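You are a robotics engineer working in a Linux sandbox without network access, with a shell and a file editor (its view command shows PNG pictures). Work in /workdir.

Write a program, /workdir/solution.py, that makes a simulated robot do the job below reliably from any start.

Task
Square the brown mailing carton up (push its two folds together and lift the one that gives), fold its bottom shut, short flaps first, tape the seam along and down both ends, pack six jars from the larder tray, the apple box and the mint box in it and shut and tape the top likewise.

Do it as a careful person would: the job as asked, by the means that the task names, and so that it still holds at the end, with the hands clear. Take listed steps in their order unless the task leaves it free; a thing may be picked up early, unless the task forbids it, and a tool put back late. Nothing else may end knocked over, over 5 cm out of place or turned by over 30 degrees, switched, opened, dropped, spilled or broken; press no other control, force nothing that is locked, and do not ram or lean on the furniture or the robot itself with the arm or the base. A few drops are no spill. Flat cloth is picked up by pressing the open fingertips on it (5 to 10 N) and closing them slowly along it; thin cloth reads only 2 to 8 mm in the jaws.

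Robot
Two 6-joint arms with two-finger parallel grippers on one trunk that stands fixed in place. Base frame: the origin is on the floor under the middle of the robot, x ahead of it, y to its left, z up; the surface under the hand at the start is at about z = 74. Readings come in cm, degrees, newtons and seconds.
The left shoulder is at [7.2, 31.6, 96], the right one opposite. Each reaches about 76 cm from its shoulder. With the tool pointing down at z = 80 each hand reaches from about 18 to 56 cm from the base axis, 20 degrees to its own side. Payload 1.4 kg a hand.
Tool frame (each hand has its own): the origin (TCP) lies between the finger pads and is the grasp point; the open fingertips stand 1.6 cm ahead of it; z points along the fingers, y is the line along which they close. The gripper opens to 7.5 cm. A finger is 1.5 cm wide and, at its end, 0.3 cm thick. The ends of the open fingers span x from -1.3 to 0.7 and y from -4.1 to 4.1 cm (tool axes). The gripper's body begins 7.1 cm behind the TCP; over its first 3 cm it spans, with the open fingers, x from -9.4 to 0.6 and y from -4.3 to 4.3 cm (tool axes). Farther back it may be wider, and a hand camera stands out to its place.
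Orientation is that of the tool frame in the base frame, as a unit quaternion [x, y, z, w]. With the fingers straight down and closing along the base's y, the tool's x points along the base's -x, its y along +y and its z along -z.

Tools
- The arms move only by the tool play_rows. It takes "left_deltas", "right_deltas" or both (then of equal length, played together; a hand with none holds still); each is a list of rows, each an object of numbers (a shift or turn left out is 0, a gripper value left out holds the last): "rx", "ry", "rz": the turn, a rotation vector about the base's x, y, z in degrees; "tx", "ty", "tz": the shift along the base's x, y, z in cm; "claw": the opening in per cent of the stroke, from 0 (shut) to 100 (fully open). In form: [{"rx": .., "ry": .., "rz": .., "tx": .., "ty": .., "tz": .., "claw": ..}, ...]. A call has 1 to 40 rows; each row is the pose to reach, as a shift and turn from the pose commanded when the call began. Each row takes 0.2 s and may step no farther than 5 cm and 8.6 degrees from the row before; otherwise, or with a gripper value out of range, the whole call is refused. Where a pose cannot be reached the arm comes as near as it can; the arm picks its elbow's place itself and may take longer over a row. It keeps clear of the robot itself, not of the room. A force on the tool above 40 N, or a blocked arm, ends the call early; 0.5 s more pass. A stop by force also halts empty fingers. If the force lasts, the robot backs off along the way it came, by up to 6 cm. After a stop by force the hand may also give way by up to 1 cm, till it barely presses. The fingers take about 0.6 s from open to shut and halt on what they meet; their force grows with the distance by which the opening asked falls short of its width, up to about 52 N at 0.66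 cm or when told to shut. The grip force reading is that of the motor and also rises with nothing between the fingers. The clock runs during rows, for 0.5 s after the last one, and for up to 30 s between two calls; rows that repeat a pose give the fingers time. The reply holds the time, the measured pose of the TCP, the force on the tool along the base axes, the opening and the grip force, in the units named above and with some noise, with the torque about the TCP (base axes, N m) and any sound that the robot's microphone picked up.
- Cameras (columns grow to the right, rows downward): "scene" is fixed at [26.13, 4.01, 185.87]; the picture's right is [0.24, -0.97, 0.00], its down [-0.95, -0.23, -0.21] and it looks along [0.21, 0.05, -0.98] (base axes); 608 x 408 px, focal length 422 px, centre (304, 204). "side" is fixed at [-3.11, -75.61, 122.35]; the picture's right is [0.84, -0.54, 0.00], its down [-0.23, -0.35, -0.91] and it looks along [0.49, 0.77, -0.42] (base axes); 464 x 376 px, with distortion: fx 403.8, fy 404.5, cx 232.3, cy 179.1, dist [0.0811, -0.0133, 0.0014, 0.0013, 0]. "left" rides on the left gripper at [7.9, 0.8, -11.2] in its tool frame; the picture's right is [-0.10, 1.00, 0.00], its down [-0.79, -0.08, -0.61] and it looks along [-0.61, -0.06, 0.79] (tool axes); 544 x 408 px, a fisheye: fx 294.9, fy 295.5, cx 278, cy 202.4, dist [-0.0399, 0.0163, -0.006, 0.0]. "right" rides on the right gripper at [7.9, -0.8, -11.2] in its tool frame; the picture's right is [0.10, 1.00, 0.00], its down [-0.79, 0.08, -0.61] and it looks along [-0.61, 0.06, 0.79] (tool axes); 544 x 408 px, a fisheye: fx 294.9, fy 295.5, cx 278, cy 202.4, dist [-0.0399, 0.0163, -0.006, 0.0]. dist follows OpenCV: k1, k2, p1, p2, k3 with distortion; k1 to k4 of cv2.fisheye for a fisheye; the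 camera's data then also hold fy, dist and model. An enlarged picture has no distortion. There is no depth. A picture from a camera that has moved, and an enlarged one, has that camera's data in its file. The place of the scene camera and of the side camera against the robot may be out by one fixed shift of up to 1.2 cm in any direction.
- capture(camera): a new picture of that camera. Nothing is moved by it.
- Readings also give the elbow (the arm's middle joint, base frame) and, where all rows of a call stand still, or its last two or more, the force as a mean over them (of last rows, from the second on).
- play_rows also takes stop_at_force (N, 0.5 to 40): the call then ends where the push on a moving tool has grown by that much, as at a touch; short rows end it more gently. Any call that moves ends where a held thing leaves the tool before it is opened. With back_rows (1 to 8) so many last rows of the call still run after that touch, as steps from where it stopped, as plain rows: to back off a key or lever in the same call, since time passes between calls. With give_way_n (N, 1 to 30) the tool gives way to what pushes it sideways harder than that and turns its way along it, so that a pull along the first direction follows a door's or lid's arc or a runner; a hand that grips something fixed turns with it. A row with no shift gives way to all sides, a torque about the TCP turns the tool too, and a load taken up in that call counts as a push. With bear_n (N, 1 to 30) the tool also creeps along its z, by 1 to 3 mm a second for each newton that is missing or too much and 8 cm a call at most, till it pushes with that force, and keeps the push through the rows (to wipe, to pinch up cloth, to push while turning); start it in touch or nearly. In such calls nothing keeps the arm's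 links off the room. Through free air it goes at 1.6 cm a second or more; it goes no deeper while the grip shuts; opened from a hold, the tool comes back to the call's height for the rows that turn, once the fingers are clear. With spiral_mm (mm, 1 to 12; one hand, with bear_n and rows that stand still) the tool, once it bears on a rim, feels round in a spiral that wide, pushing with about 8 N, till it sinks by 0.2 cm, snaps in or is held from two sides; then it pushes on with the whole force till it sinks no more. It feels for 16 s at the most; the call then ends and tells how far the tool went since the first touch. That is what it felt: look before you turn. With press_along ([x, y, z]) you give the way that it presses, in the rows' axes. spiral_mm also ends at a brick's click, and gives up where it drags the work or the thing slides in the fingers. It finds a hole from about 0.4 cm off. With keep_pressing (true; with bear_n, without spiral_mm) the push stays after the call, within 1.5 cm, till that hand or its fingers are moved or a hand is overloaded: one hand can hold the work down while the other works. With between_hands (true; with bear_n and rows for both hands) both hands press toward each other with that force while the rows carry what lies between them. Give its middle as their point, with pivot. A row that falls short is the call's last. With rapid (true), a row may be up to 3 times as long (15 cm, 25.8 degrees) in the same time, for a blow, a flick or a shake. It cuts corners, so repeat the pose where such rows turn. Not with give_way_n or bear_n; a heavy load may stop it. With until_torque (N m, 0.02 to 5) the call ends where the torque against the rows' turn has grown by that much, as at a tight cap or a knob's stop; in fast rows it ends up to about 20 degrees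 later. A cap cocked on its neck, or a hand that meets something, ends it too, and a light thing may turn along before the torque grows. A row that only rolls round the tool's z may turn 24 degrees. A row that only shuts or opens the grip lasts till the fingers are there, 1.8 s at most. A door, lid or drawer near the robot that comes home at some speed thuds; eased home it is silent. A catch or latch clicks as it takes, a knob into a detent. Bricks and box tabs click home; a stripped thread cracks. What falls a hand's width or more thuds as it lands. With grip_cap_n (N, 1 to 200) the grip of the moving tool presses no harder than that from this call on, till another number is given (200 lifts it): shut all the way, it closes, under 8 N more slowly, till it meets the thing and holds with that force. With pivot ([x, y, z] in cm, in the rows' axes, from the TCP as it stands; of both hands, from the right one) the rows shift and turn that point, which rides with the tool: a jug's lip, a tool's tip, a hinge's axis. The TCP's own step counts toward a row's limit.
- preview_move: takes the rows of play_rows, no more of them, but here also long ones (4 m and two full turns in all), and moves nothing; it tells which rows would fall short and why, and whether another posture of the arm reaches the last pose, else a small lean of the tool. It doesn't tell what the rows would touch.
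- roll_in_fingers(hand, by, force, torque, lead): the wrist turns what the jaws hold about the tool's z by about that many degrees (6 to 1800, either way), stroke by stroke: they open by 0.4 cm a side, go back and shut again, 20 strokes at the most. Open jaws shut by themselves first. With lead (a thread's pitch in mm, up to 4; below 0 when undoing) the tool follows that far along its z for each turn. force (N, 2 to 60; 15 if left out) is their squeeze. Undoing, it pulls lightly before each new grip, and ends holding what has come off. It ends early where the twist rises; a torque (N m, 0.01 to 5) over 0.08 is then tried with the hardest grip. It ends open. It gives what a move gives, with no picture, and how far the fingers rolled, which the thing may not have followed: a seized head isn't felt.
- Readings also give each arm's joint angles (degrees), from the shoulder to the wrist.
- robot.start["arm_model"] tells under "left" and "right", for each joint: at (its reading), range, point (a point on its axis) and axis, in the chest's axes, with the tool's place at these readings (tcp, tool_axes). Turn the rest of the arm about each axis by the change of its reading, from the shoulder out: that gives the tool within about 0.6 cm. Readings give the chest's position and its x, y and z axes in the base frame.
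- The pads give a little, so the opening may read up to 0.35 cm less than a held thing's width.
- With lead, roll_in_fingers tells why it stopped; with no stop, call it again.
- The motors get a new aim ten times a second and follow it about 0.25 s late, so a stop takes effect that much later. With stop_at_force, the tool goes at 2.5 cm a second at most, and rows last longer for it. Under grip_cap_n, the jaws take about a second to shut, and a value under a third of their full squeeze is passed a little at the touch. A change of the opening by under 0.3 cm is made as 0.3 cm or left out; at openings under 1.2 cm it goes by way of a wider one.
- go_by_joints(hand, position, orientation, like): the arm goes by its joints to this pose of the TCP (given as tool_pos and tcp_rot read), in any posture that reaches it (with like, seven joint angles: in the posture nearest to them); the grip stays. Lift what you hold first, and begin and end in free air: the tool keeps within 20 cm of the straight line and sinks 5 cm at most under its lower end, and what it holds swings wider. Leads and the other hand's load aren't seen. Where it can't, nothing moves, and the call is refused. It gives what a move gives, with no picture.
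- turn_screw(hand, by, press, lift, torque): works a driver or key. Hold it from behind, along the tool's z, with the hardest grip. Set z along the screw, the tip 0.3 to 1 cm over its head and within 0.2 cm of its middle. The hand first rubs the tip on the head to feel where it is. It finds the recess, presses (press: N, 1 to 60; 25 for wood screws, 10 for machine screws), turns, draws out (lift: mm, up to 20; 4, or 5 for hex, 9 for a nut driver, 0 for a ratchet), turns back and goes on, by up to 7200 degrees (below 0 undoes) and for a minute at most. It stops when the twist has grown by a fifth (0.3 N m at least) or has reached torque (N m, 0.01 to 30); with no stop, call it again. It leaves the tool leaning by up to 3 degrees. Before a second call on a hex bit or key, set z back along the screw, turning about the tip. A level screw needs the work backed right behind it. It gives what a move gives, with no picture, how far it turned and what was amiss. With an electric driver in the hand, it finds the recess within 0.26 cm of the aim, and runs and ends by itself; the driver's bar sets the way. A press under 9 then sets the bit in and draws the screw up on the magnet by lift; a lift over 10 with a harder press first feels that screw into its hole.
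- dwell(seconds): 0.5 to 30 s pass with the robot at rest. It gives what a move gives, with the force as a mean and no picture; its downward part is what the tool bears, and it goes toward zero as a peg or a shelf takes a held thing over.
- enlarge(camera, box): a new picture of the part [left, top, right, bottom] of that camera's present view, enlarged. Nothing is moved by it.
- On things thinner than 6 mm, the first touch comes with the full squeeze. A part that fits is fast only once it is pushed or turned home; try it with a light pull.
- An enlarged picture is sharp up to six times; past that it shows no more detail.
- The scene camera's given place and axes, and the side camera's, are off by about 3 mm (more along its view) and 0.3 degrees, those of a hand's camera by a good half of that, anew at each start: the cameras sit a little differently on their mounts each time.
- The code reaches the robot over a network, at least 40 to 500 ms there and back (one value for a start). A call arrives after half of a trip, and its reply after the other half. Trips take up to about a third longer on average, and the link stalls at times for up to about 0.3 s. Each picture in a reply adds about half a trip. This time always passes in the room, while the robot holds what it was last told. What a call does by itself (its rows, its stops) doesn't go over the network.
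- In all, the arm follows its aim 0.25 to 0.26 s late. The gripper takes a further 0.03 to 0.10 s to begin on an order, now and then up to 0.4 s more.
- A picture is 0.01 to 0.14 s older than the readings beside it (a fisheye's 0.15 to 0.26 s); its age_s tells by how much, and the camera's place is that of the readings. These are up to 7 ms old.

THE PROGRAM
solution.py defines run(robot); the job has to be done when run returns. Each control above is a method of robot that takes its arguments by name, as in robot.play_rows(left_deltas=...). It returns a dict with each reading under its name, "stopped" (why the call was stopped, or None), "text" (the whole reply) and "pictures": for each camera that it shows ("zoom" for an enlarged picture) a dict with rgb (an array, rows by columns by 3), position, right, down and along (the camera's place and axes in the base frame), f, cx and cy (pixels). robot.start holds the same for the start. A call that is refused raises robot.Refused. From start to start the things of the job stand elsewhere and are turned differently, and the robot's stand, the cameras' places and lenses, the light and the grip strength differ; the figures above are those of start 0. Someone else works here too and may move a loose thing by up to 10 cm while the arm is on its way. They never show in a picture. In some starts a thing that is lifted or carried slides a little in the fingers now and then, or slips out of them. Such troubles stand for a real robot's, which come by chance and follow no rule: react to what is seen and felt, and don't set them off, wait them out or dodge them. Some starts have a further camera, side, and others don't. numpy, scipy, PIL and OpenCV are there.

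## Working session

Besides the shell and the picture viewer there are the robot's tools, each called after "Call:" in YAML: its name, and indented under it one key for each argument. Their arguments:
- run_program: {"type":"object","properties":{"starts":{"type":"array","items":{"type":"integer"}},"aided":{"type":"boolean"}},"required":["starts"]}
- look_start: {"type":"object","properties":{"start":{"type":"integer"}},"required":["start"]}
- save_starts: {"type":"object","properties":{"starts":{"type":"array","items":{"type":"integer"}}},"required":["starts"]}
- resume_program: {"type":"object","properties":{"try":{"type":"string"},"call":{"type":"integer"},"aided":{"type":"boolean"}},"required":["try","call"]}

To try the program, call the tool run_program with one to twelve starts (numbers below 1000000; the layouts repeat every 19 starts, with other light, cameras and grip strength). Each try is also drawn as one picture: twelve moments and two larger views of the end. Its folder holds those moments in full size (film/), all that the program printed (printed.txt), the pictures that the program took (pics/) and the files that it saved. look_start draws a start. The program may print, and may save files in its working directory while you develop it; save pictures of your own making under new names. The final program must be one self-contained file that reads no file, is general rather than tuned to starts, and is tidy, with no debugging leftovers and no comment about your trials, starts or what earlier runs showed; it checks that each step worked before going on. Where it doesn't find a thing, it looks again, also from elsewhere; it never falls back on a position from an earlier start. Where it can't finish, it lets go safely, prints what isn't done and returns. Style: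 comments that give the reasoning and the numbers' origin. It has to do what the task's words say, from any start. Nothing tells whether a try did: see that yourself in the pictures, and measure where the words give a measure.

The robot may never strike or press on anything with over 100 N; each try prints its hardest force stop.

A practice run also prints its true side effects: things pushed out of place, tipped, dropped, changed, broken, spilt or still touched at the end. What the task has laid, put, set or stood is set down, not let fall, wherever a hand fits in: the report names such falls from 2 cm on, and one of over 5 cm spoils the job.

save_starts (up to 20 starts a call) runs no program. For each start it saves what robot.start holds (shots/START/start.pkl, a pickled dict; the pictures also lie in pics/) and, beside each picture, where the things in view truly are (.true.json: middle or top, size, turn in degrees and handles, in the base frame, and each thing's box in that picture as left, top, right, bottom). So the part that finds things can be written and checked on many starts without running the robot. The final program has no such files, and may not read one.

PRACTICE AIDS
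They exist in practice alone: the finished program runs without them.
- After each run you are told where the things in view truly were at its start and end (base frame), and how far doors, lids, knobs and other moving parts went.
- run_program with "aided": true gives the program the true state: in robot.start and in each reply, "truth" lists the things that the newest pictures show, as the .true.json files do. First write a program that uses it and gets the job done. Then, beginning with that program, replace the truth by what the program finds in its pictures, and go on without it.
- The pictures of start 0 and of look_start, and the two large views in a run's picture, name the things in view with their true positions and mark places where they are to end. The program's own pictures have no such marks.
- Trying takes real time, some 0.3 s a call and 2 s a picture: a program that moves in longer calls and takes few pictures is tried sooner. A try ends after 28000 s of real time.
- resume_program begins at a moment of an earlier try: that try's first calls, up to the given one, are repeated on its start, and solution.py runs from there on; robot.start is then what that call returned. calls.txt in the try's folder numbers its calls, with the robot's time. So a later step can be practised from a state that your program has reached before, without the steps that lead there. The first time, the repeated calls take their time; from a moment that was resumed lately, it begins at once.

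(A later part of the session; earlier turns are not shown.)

```bash
cd /workdir && ls && wc -l src/*.py
```

```text
__pycache__
build.sh
dry.py
dryall.py
edit.py
ev.pkl
ev.py
evshow.py
exp
fit.py
fit2.py
k.py
last.sh
log.sh
m0.png
m12.png
m16.png
m4.png
m8.png
mont.py
off.py
p1.txt
p2.txt
pack_search.py
pack_search2.py
pics
ps1.pkl
ps2.pkl
reg.py
reg12.pkl
reg18.pkl
reg2.py
reg6.pkl
runs
shots
solution.py
src
src_ctx10
st.py
start0
sv.py
t0.png
t1.png
t2.png
t3.png
v.png
v2.png
   310 src/a_base.py
   283 src/b_robot.py
   112 src/c_see.py
   160 src/c_things.py
   115 src/d_calib.py
   268 src/dev.py
   317 src/e_world.py
   139 src/e_xfit.py
    77 src/f_plan.py
   100 src/g_strip.py
   292 src/h_bench.py
   586 src/i_job.py
  2759 total
```

```bash
cd /workdir && cat src/a_*.py src/b_*.py
```

```text
import collections
import contextlib
import functools
import itertools
import math
import re

import cv2
import numpy as np
from scipy import ndimage, optimize, spatial
from scipy.spatial.transform import Rotation

TABLE = 74.0
EX, EY, EZ = np.eye(3)
SIDES = ("left", "right")

# The carton, outside: long and short walls, their height, and the flaps (half a short wall).
LONG, WIDE, DEEP, FLAP, CARD = 22.0, 15.0, 9.6, 7.5, 0.35
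FLAT_LONG, FLAT_WIDE = LONG + WIDE + 0.1, DEEP + 2 * FLAP + 0.2

TAPE_WIDTH = 4.8
STROKE = 7.5                      # the gripper's widest opening
TIP = np.array([-0.3, 0, 1.6])    # middle of the shut fingertips in the tool's frame


class Failed(Exception):
    """A step did not work, or was broken off by something unforeseen."""


# ------------------------------------------------------------------ geometry

def vec(*a):
    return np.array(a, float)


def unit(v):
    v = np.asarray(v, float)
    return v / np.linalg.norm(v)


def rot(axis, deg):
    return cv2.Rodrigues(unit(axis) * math.radians(deg))[0]


def rotvec(R):
    """Rotation vector in degrees."""
    return np.degrees(Rotation.from_matrix(R).as_rotvec())


def from_rotvec(v):
    return cv2.Rodrigues(np.radians(v))[0]


def heading(v):
    return math.degrees(math.atan2(v[1], v[0]))


def level(deg):
    return vec(math.cos(math.radians(deg)), math.sin(math.radians(deg)), 0)


def wrap(a, period=360.0):
    return (a + period / 2) % period - period / 2


class Pose:
    """A rigid frame: origin p and axes R (columns)."""

    def __init__(self, p=(0, 0, 0), R=None):
        self.p = np.array(p, float)
        self.R = np.eye(3) if R is None else np.array(R, float)

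    def __matmul__(self, other):
        return Pose(self.p + self.R @ other.p, self.R @ other.R)

    def __call__(self, *pts):
        pts = np.array(pts[0] if len(pts) == 1 else pts, float)
        return pts @ self.R.T + self.p

    def inv(self):
        return Pose(-self.R.T @ self.p, self.R.T)

    def shifted(self, v):
        return Pose(self.p + v, self.R)

    def turned(self, axis, deg, about=None):
        about = self.p if about is None else about
        Q = rot(axis, deg)
        return Pose(about + Q @ (self.p - about), Q @ self.R)

    def toward(self, other, t):
        return Pose(self.p + t * (other.p - self.p), from_rotvec(t * rotvec(other.R @ self.R.T)) @ self.R)

    def gap(self, other):
        """Distance (cm) and angle (degrees) to another pose."""
        return np.linalg.norm(other.p - self.p), np.linalg.norm(rotvec(other.R @ self.R.T))


def tip_at(point, R, tip=TIP):
    """The pose with these axes that puts one of its own points, as a rule the fingertips, at a place."""
    return Pose(point - R @ tip, R)


def place(x, y, yaw, z=TABLE):
    return Pose((x, y, z), rot(EZ, yaw))


def tool_axes(z, x):
    """Tool axes with the fingers along z and the camera side as near to x as can be."""
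    z = unit(z)
    x = unit(np.asarray(x, float) - z * np.dot(x, z))
    return np.column_stack([x, np.cross(z, x), z])


def down(yaw=0.0, lean=0.0, toward=None):
    """Fingers down, the camera behind them as seen along the heading yaw; lean tips them toward that or another heading."""
    return rot(level(90 + (yaw if toward is None else toward)), -lean) @ rot(EZ, yaw) @ np.diag([-1.0, 1.0, -1.0])


# ---------------------------------------------------------------- kinematics
# Link lengths as robot.start["arm_model"] gives them with the arm turned to its zero posture.
SHOULDER_Z, SHOULDER_OUT, UPPER = 96.0, 2.0, 26.4
FORE, FORE_BEND = math.hypot(24.5, 6.0), math.degrees(math.atan2(6.0, 24.5))
WRIST, WRIST_TO_TCP = 7.4, vec(4.4, 0, 16.63)
# A straight elbow may snap over to its other side and stay there, so it is always kept bent by 8 degrees.
REACH = math.sqrt(UPPER ** 2 + FORE ** 2 + 2 * UPPER * FORE * math.cos(math.radians(8)))
LIMITS = np.array([[-148, 173], [-88, 118], [FORE_BEND + 6, 175], [-88, 88], [2, 178], [-118, 118]], float)


def hand_sign(side):
    return 1.0 if side == "left" else -1.0


def arm_frames(side, q):
    """Shoulder, elbow, wrist-pitch and wrist-centre points and the tool's pose at the joint angles q."""
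    s = hand_sign(side)
    R = rot(EZ, -s * q[0])
    shoulder = vec(6, 30 * s, SHOULDER_Z) + R @ vec(SHOULDER_OUT, 0, 0)
    R = R @ rot(EY, q[1])
    elbow = shoulder + R @ vec(0, 0, UPPER)
    R = R @ rot(EY, q[2] - 90)
    pitch = elbow + R @ vec(24.5, 0, 6.0)
    R = R @ rot(EY, q[3])
    centre = pitch + R @ vec(WRIST, 0, 0)
    R = R @ rot(EZ, s * (q[4] - 90)) @ rot(EX, -s * q[5]) @ rot(EY, 90)
    return shoulder, elbow, pitch, centre, Pose(centre + R @ WRIST_TO_TCP, R)


def solve_arm(side, pose):
    """Joint angles for a tool pose and their least room (degrees) to a limit; the room is negative out of reach."""
    s = hand_sign(side)
    w = pose.p - pose.R @ WRIST_TO_TCP - vec(6, 30 * s, SHOULDER_Z)
    yaw = heading(w)
    R = rot(EZ, -yaw) @ pose.R
    z = R[:, 2]
    tilt = math.degrees(math.atan2(-z[2], z[0]))
    if tilt < -120:
        tilt += 360
    swing = math.degrees(math.asin(np.clip(z[1], -1, 1)))
    x = (rot(EY, tilt) @ rot(EZ, swing)).T @ R[:, 0]
    roll = math.degrees(math.atan2(x[1], -x[2]))
    r = math.hypot(w[0], w[1]) - SHOULDER_OUT - WRIST * math.cos(math.radians(tilt))
    h = w[2] + WRIST * math.sin(math.radians(tilt))
    d = math.hypot(r, h)
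    short = max(d - REACH, 0.0)
    d = min(max(d, 2.0), REACH)
    inner = math.degrees(math.acos((UPPER ** 2 + FORE ** 2 - d * d) / (2 * UPPER * FORE)))
    lift = math.degrees(math.atan2(r, h) - math.acos((UPPER ** 2 + d * d - FORE ** 2) / (2 * UPPER * d)))
    bend = 180 - inner + FORE_BEND
    q = vec(-s * yaw, lift, bend, tilt - lift - bend + 90, 90 + s * swing, -s * roll)
    # A nearly straight elbow is a limit too: 12 degrees from straight is counted as none to spare.
    room = min(np.min(q - LIMITS[:, 0]), np.min(LIMITS[:, 1] - q), 168 - inner - 10 * short)
    return q, room


def glide(side, a, b):
    """Poses along the straight line between two postures; unlike a straight line of the tool it meets no joint limit."""
    qa, qb = solve_arm(side, a)[0], solve_arm(side, b)[0]
    distance, angle = a.gap(b)
    n = math.ceil(max(np.abs(qb - qa).max() / 7.5, distance / 3.8, angle / 7.5, 0.1))
    return [arm_frames(side, qa + k / n * (qb - qa))[-1] for k in range(1, n)] + [b]


def eased(side, pose, about=None, room=6):
    """The pose, with the fingers tipped away from the shoulder as far as it takes to reach it."""
    across = level(90 + heading(pose.p - vec(6, 30 * hand_sign(side), 0)))
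    poses = [pose.turned(across, -lean, about) for lean in range(0, 61, 4)]
    return max(poses, key=lambda p: min(solve_arm(side, p)[1], room))


# -------------------------------------------------------------------- shapes

def chain(a, b, radius):
    """Balls (rows of x, y, z, radius) along a line."""
    n = 2 + int(np.linalg.norm(np.subtract(b, a)) / max(radius, 1.0))
    return np.column_stack([np.linspace(a, b, n), np.full(n, radius)])


@functools.lru_cache(64)
def hand_shape(gap):
    """The gripper as balls in the tool's frame, as measured in side views; gap is its opening."""
    parts = [chain((-4.4, 0, -10), (-4.4, 0, -15), 2.9), chain((-4.4, 0, -17), (-4.4, 0, -17), 4.2),
             chain((-1.6, 0, -13.1), (7, 0, -13.1), 0.9), chain((8.5, -1, -12.6), (8.5, 1, -12.6), 1.6)]
    for s in (-1, 1):
        for z, back, thick in ((1.5, -0.5, 0.2), (0.7, -1.3, 0.35), (-0.3, -2.2, 0.5), (-1.5, -3.4, 0.8),
                               (-2.8, -4.9, 1.25), (-4.0, -6.4, 1.7)):
            y, r = s * (gap + thick) / 2, thick / 2
            parts.append(chain((0.6 - r, y, z), (back + r, y, z), r))
        parts.append(chain((-8.5, s * (gap / 2 + 1.15), -5.9), (-0.6, s * (gap / 2 + 1.15), -5.9), 1.15))
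        parts += [chain((-8.5, s * y, -8.0), (-0.3, s * y, -8.0), 0.9) for y in (1.1, 3.4)]
    return np.vstack(parts)


def arm_shape(side, pose):
    """The links from the shoulder to the wrist as balls, as measured in pictures; the forearm is cranked at the elbow."""
    q = solve_arm(side, pose)[0]
    shoulder, elbow, pitch, centre, _ = arm_frames(side, q)
    across = level(90 - hand_sign(side) * q[0])
    crank = pitch - 19 * rot(across, FORE_BEND) @ unit(pitch - elbow)
    motor = np.cross(unit(centre - pitch), across)
    return np.vstack([chain(shoulder, elbow, 3.6), chain(crank, pitch, 3.5), chain(pitch, centre + 3 * motor, 3.4),
                      chain(centre + 3 * motor, centre + 6 * motor, 3.4)]
                     + [chain(elbow + s * across, crank + s * across, 3.2) for s in (-2, 2)])


def arm_and_hand(side, pose, claw):
    return np.vstack([placed(pose, hand_shape(round(STROKE * claw / 100, 1))), arm_shape(side, pose)])


def lattice(low, high, pitch=2.0):
    """Points that fill a box, as balls of no size."""
    axes = [np.linspace(a, b, 1 + math.ceil((b - a) / pitch)) for a, b in zip(low, high)]
    return np.array(list(itertools.product(*axes, [0.0])))


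def placed(pose, balls):
    return np.column_stack([pose(balls[:, :3]), balls[:, 3]])


class Block:
    """A box-shaped obstacle."""

    def __init__(self, pose, size):
        self.pose, self.half = pose, np.array(size, float) / 2

    def distance(self, balls):
        d = np.abs(self.pose.inv()(balls[:, :3])) - self.half
        return np.min(np.linalg.norm(np.maximum(d, 0), axis=1) + np.minimum(d.max(1), 0) - balls[:, 3])


class Balls:
    """An obstacle made of balls."""

    def __init__(self, balls):
        self.balls = balls

    def distance(self, balls):
        return np.min(spatial.distance.cdist(self.balls[:, :3], balls[:, :3]) - self.balls[:, 3:] - balls[:, 3])


# ------------------------------------------------------------------- cameras

class View:
    """One picture with the data of its camera."""

    def __init__(self, pic):
        self.rgb = np.asarray(pic["rgb"])
        self.pose = Pose(pic["position"], Rotation.from_matrix(
            np.column_stack([pic["right"], pic["down"], pic["along"]])).as_matrix())
        self.f = vec(pic["f"], pic.get("fy", pic["f"]))
        self.c = vec(pic["cx"], pic["cy"])
        self.model = pic.get("model")
        self.dist = np.array(pic.get("dist", np.zeros(5)), float)

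    def _bend(self, n):
        r2 = np.sum(n * n, -1, keepdims=True)
        k = self.dist
        if self.model == "fisheye":
            r = np.sqrt(r2) + 1e-9
            t = np.arctan(r)
            return n / r * t * (1 + t * t * (k[0] + t * t * (k[1] + t * t * (k[2] + t * t * k[3]))))
        if self.model:
            x, y = n[..., :1], n[..., 1:]
            skew = np.concatenate([2 * k[2] * x * y + k[3] * (r2 + 2 * x * x),
                                   k[2] * (r2 + 2 * y * y) + 2 * k[3] * x * y], -1)
            return n * (1 + r2 * (k[0] + r2 * (k[1] + r2 * k[4]))) + skew
        return n

    def pixel(self, pts):
        """Pixel (column, row; whole numbers at pixel middles) of base-frame points."""
        c = (np.asarray(pts, float) - self.pose.p) @ self.pose.R
        return self._bend(c[..., :2] / np.maximum(c[..., 2:], 1e-3)) * self.f + self.c - 0.5

    def ray(self, px):
        want = (np.asarray(px, float) + 0.5 - self.c) / self.f
        n = want
        if self.model == "fisheye":
            k, d = self.dist, np.linalg.norm(want, axis=-1, keepdims=True) + 1e-9
            t = d
            for _ in range(8):
                t = d / (1 + t * t * (k[0] + t * t * (k[1] + t * t * (k[2] + t * t * k[3]))))
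            n = want / d * np.tan(np.minimum(t, 1.55))
        elif self.model:
            for _ in range(8):
                n = n + want - self._bend(n)
        return np.concatenate([n, np.ones_like(n[..., :1])], -1) @ self.pose.R.T

    def at_height(self, px, z):
        d = self.ray(px)
        return self.pose.p + d * ((z - self.pose.p[2]) / d[..., 2])[..., None]


# -------------------------------------------------------------------- motion

class ArmModel:
    """Where a tool truly is at given joint readings.

    Its 14 numbers: six joint offsets, the shift and the tilt of the arm's foot, and the shift of the camera on its mount.
    """
    USUAL = np.r_[0, 0.4, np.zeros(8), -0.9, np.zeros(3)]
    SPREAD = np.r_[0.4, 0.4, 0.5, 2.5, 2.0, 2.5, 1.5, 1.5, 0.4, 0.3, 0.3, 0.18, 0.18, 0.18]
    SOFT = vec(0.19, 0.19, 0.22, 5.4, 5.6, 6.0)         # degrees that a motor lags its aim for each N m
    GIVE = vec(0.04, 0.025, 0.07, 0.34, 0.51, 0.5)      # degrees that a joint yields behind its motor for each N m
    WEIGHTS = (11.8, 9.8, 6.9, 8.8)                     # N: upper arm, forearm, wrist, hand

    def __init__(self, side, numbers=None):
        self.side = side
        self.numbers = self.USUAL.copy() if numbers is None else numbers
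        foot, tilt = vec(6, 30 * hand_sign(side), 92), from_rotvec([*self.numbers[9:11], 0])
        self.foot = Pose(foot - tilt @ foot + self.numbers[6:9], tilt)
        self.mount = Pose(self.numbers[11:14])

    def torques(self, q, forces=()):
        """Joint torques (N m) of the arm's own weight, and of outside forces given as (point on the tool, force)."""
        shoulder, elbow, pitch, centre, tool = arm_frames(self.side, q)
        s = hand_sign(self.side)
        across = level(90 - s * q[0])
        origins = np.array([vec(6, 30 * s, 0), shoulder, elbow, pitch, centre, centre])
        axes = np.array([-s * EZ, across, across, across, s * np.cross(unit(centre - pitch), across), -s * tool.R[:, 2]])

        def of(point, force):
            return np.sum(np.cross(point - origins, force) * axes, 1) / 100

        middles = [(shoulder + elbow) / 2, (elbow + pitch) / 2, (pitch + centre) / 2, centre + 7 * tool.R[:, 2]]
        own = sum(of(p, -w * EZ) * (np.arange(6) <= k + 1) for k, (p, w) in enumerate(zip(middles, self.WEIGHTS)))
        return own, sum((of(tool(p), f) for p, f in forces), np.zeros(6))

    def true_pose(self, q, read, lag=0.0):
        """The motors' lag behind their aim tells the outside torques, and so how far the joints yield to them."""
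        bent = q + self.numbers[:6] + self.GIVE * (self.torques(q)[0] - lag / self.SOFT)
        return self.foot @ arm_frames(self.side, bent)[-1] @ arm_frames(self.side, q)[-1].inv() @ read

    def joints_for(self, pose, forces=()):
        """The motors' aim that brings the tool to a true pose against outside forces."""
        q = solve_arm(self.side, self.foot.inv() @ pose)[0]
        own, outside = self.torques(q, forces)
        return q - self.numbers[:6] - self.GIVE * (own + outside) - self.SOFT * outside


class Arm:
    """One arm: aim and at are true poses, told and read are the same in the motors' terms.

    It bears a load (point on the tool, weight) and pushes with a force at its contact point.
    """

    def __init__(self, side, reply):
        self.side, self.model, self.told = side, ArmModel(side), None
        self.contact, self.push, self.adrift = TIP, np.zeros(3), False
        self.carry()
        self.take(reply)
        self.aim, self.claw = self.at, 100.0

    def carry(self, balls=np.zeros((0, 4)), point=np.zeros(3), weight=0.0, jaws=0.0):
        self.held, self.load, self.jaws = balls, (point, weight), jaws

    def lost_load(self):
        """Fingers that lose their load close further, or halt with no force."""
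        return self.jaws > 0 and (self.gap < 0.8 * self.jaws - 0.1 or self.grip < 3)

    def shape(self, pose=None, claw=None):
        """The arm, the hand and what it holds as balls."""
        pose = pose or self.aim
        claw = 100 * self.gap / STROKE if self.jaws else self.claw if claw is None else claw
        return np.vstack([arm_and_hand(self.side, pose, claw), placed(pose, self.held)])

    def take(self, reply):
        s = self.side
        self.q = np.delete(np.array(reply[s + "_joint angles"], float), 2)
        self.read = Pose(reply[s + "_tool_pos"], Rotation.from_quat(reply[s + "_tcp_rot"]).as_matrix())
        self.told = self.told or self.read
        self.lag = solve_arm(s, self.told)[0] - solve_arm(s, self.read)[0]
        self.at = self.model.true_pose(self.q, self.read, self.lag)
        self.force = np.array(reply[s + "_ft_force"], float)
        self.gap = float(reply[s + "_finger_gap"])
        self.grip = float(reply[s + "_finger_force"])

    def catch_up(self):
        """A stop leaves the motors' aim unknown by some millimetres; in free air they lag it only by the load."""
        self.lag = -self.model.SOFT * self.model.torques(self.q, [(self.load[0], -self.load[1] * EZ)])[1]
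        self.told = arm_frames(self.side, solve_arm(self.side, self.read)[0] + self.lag)[-1]
        self.at, self.adrift = self.model.true_pose(self.q, self.read, self.lag), False

    def refit(self, model):
        """Takes up a new model; the arm stays where it is."""
        self.model = model
        self.aim = self.at = model.true_pose(self.q, self.read, self.lag)

    def joints_for(self, pose, push):
        return self.model.joints_for(pose, [(self.load[0], -self.load[1] * EZ), (self.contact, -push)])

    def command(self, pose, push):
        return arm_frames(self.side, np.clip(self.joints_for(pose, push), LIMITS[:, 0] + 0.5, LIMITS[:, 1] - 0.5))[-1]

    def room(self, pose, push=np.zeros(3)):
        """Degrees to the nearest joint limit at this true pose."""
        q = self.joints_for(pose, push)
        return min(solve_arm(self.side, self.model.foot.inv() @ pose)[1], np.min(q - LIMITS[:, 0]), np.min(LIMITS[:, 1] - q))


class Rig:
    """The robot, driven by true poses in the scene camera's frame."""

    def __init__(self, robot):
        self.robot = robot
        self.arms = {s: Arm(s, robot.start) for s in SIDES}
        self.left, self.right = self.arms["left"], self.arms["right"]
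        self.obstacles = {"bench": Block(Pose((50, 0, TABLE - 20)), (200, 300, 40)),
                          "stand": Block(Pose((0, 0, 80)), (32, 86, 8))}
        self.scene_drop, self.wood, self.heard = 0.0, {}, ""
        self.scene = View(robot.start["pictures"]["scene"])

    def call(self, name, **args):
        try:
            reply = getattr(self.robot, name)(**args)
        except self.robot.Refused as refusal:
            for arm in self.arms.values():
                arm.told, arm.aim, arm.adrift = arm.read, arm.at, True
            raise Failed("a call was refused: %s" % refusal)
        if "left_tool_pos" in reply:
            for arm in self.arms.values():
                if reply["stopped"]:
                    arm.told, arm.adrift = None, True
                arm.take(reply)
        self.heard += " ".join(re.findall(r"heard:(.*)", reply.get("text", "")))
        return reply

    def play(self, tracks, **options):
        """Plays equally long lists of (pose, claw, push), one a hand; tells whether they ended at a touch that was asked for.

        A flap that slides between the fingers is reported as a lost thing too; the rows then go on.
        """
        sides = list(tracks)
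        todo = list(zip(*tracks.values()))
        while todo:
            # Any stop takes the push off both hands, so the idle one is told its place again.
            for side, arm in self.arms.items():
                if side not in sides and arm.push.any() and arm.told is arm.read:
                    sides, todo = sides + [side], [e + ((arm.aim, arm.claw, arm.push),) for e in todo]
            last, rows = [self.arms[s].told for s in sides], []
            for i, entries in enumerate(todo):
                told = [self.arms[s].command(pose, push) for s, (pose, _, push) in zip(sides, entries)]
                # Pushes and loads lengthen the motors' steps: split those that pass a row's limits.
                n = math.ceil(max(max(d / 4.9, a / 8.5, 0.01) for d, a in (p.gap(t) for p, t in zip(last, told))))
                if rows and len(rows) + n > 40:
                    break
                rows += [([p.toward(t, (k + 1) / n) for p, t in zip(last, told)], i) for k in range(n)]
                last = told
            args, done = dict(options), rows[-1][1]
            for k, side in enumerate(sides):
                arm = self.arms[side]
                deltas = [np.r_[t[k].p - arm.told.p, rotvec(t[k].R @ arm.told.R.T), todo[i][k][1]] for t, i in rows]
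                args[side + "_deltas"] = [dict(zip(("tx", "ty", "tz", "rx", "ry", "rz", "claw"), map(float, d))) for d in deltas]
                arm.told, (arm.aim, arm.claw, arm.push) = last[k], todo[done][k]
            stopped = self.call("play_rows", **args)["stopped"]
            lost = [side for side, arm in self.arms.items() if arm.lost_load()]
            if stopped and "left the tool" in stopped and not lost:
                row = re.search(r"row (\d+)", stopped)
                done = rows[min(int(row.group(1)), len(rows)) - 1][1] if row else 0
                todo = todo[done + 1:] or (todo[-1:] if len(todo) > 1 else [])
            elif stopped or lost:
                pressing = any(arm.push.any() for arm in self.arms.values())
                for arm in self.arms.values():
                    arm.aim, arm.push = arm.at, np.zeros(3)
                if lost:
                    raise Failed("a thing slipped out of the %s hand" % lost[0])
                if pressing or "stop_at_force" not in options:
                    raise Failed("an arm ran into something")
                return True
            else:
                todo = todo[done + 1:]
        return False

    def move(self, left=None, right=None, claw=None, push=None, step=3.0, turn=7.0, rows=1, hold=0, **options):
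        """Straight moves through a pose or a list of poses; two hands pass their n-th poses together.

        claw and push are one value or one for each side; a push grows over the first leg.
        """
        goals = {s: g if isinstance(g, list) else [g] for s, g in zip(SIDES, (left, right)) if g is not None}
        legs = max(len(g) for g in goals.values())
        claws, pushes = ({s: v.get(s) if isinstance(v, dict) else v for s in goals} for v in (claw, push))
        tracks = {s: [] for s in goals}
        last = {s: self.arms[s].aim for s in goals}
        for k in range(legs):
            nxt = {s: g[min(k, len(g) - 1)] for s, g in goals.items()}
            gaps = [last[s].gap(nxt[s]) for s in goals]
            n = max(rows, math.ceil(max(max(d / step, a / turn) for d, a in gaps)))
            for s in goals:
                arm = self.arms[s]
                c = arm.claw if claws[s] is None else claws[s]
                f = arm.push if pushes[s] is None else pushes[s] * np.ones(3)
                tracks[s] += [(last[s].toward(nxt[s], t), c, f + (arm.push - f) * (1 - t) * (k == 0))
                              for t in np.arange(1, n + 1) / n]
            last = nxt
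        for track in tracks.values():
            track += track[-1:] * hold
        return self.play(tracks, **options)

    def clearance(self, side, pose, claw=None, ignore=()):
        """How far an arm at this pose would be from the nearest thing, the other arm included."""
        balls = self.arms[side].shape(pose, claw)
        other = Balls(self.arms["right" if side == "left" else "left"].shape())
        return min(o.distance(balls) for name, o in [*self.obstacles.items(), ("arm", other)] if name not in ignore)

    def travel(self, side, goal, claw=None, margin=2.5):
        """Brings a hand to a pose through free air, rising or drawing back at either end as far as is needed."""
        arm = self.arms[side]
        start, claw = arm.aim, arm.claw if claw is None else claw
        if start is goal and claw == arm.claw and not arm.adrift:
            return
        wide = max(claw, arm.claw)
        ends = [(p, self.clearance(side, p, wide)) for p in (start, goal)]

        def ways_out(p):
            raised = [eased(side, p.shifted(h * EZ)) for h in (4, 9, 15, 22)]
            return [p] + [r for r in raised + [p.shifted(-d * p.R[:, 2]) for d in (5, 10)] if solve_arm(side, r)[1] > 2]

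        @functools.lru_cache(None)
        def spare(a, b):
            # Near its ends a path cannot keep more distance than the ends themselves do.
            return min(self.clearance(side, p, wide) + 0.2 - min(margin, *(c + 0.2 * p.gap(e)[0] for e, c in ends))
                       for p in glide(side, a, b))

        high = eased(side, Pose((30, 38 * hand_sign(side), 104), down(0, 20)))
        routes = [[start, *[p for p in vias if p not in (None, start, goal)], goal]
                  for vias in itertools.product(ways_out(start), (None, high), ways_out(goal))]
        routes.sort(key=lambda r: sum(a.gap(b)[0] for a, b in zip(r, r[1:])))
        route = next((r for r in routes if all(spare(a, b) >= 0 for a, b in zip(r, r[1:]))), None)
        if route is None:
            route = max(routes, key=lambda r: min(spare(a, b) for a, b in zip(r, r[1:])))
            if min(spare(a, b) for a, b in zip(route, route[1:])) < 0.5 - margin:
                raise Failed("the %s arm has no free way" % side)
        path = [p for a, b in zip(route, route[1:]) for p in glide(side, a, b)]
        self.play({side: [(p, claw, np.zeros(3)) for p in path + path[-1:]]})
        if arm.adrift:
            arm.catch_up()

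    def feel(self, poses, way=-EZ, most=1.5):
        """Feels for a surface that the hands should meet at these poses; tells how much sooner each one met it."""
        found = {}
        for depth in np.arange(0.2, most, 0.3):
            self.move(**{s: p.shifted(depth * way) for s, p in poses.items() if s not in found}, step=0.5)
            for side, pose in poses.items():
                arm = self.arms[side]
                if side not in found and -arm.force @ way > 6:    # friction alone reads up to 4 N
                    found[side] = (pose(arm.contact) - arm.at(arm.contact)) @ way
            if len(found) == len(poses):
                break
        return found

    def _placed(self, camera, picture):
        view = View(picture)
        view.wood = self.wood.get(camera)
        if camera in SIDES:
            arm = self.arms[camera]
            view.pose = arm.at @ arm.model.mount @ arm.read.inv() @ view.pose
        elif camera == "scene":
            view.pose = view.pose.shifted(-self.scene_drop * EZ)
        return view

    def look(self, camera="scene"):
        return self._placed(camera, self.call("capture", camera=camera)["pictures"][camera])

    def zoom(self, camera, box):
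        reply = self.call("enlarge", camera=camera, box=[int(round(b)) for b in box])
        return self._placed(camera, reply["pictures"]["zoom"])

    def close_up(self, point, half):
        """An enlarged scene picture that shows at least half cm round the point."""
        size = vec(*self.scene.rgb.shape[1::-1])
        reach = half * self.scene.f[0] / ((point - self.scene.pose.p) @ self.scene.pose.R[:, 2])
        reach = size * min(reach / size[1], 0.5)
        middle = np.clip(self.scene.pixel(point), reach, size - reach)
        return self.zoom("scene", [*(middle - reach), *(middle + reach)])
```

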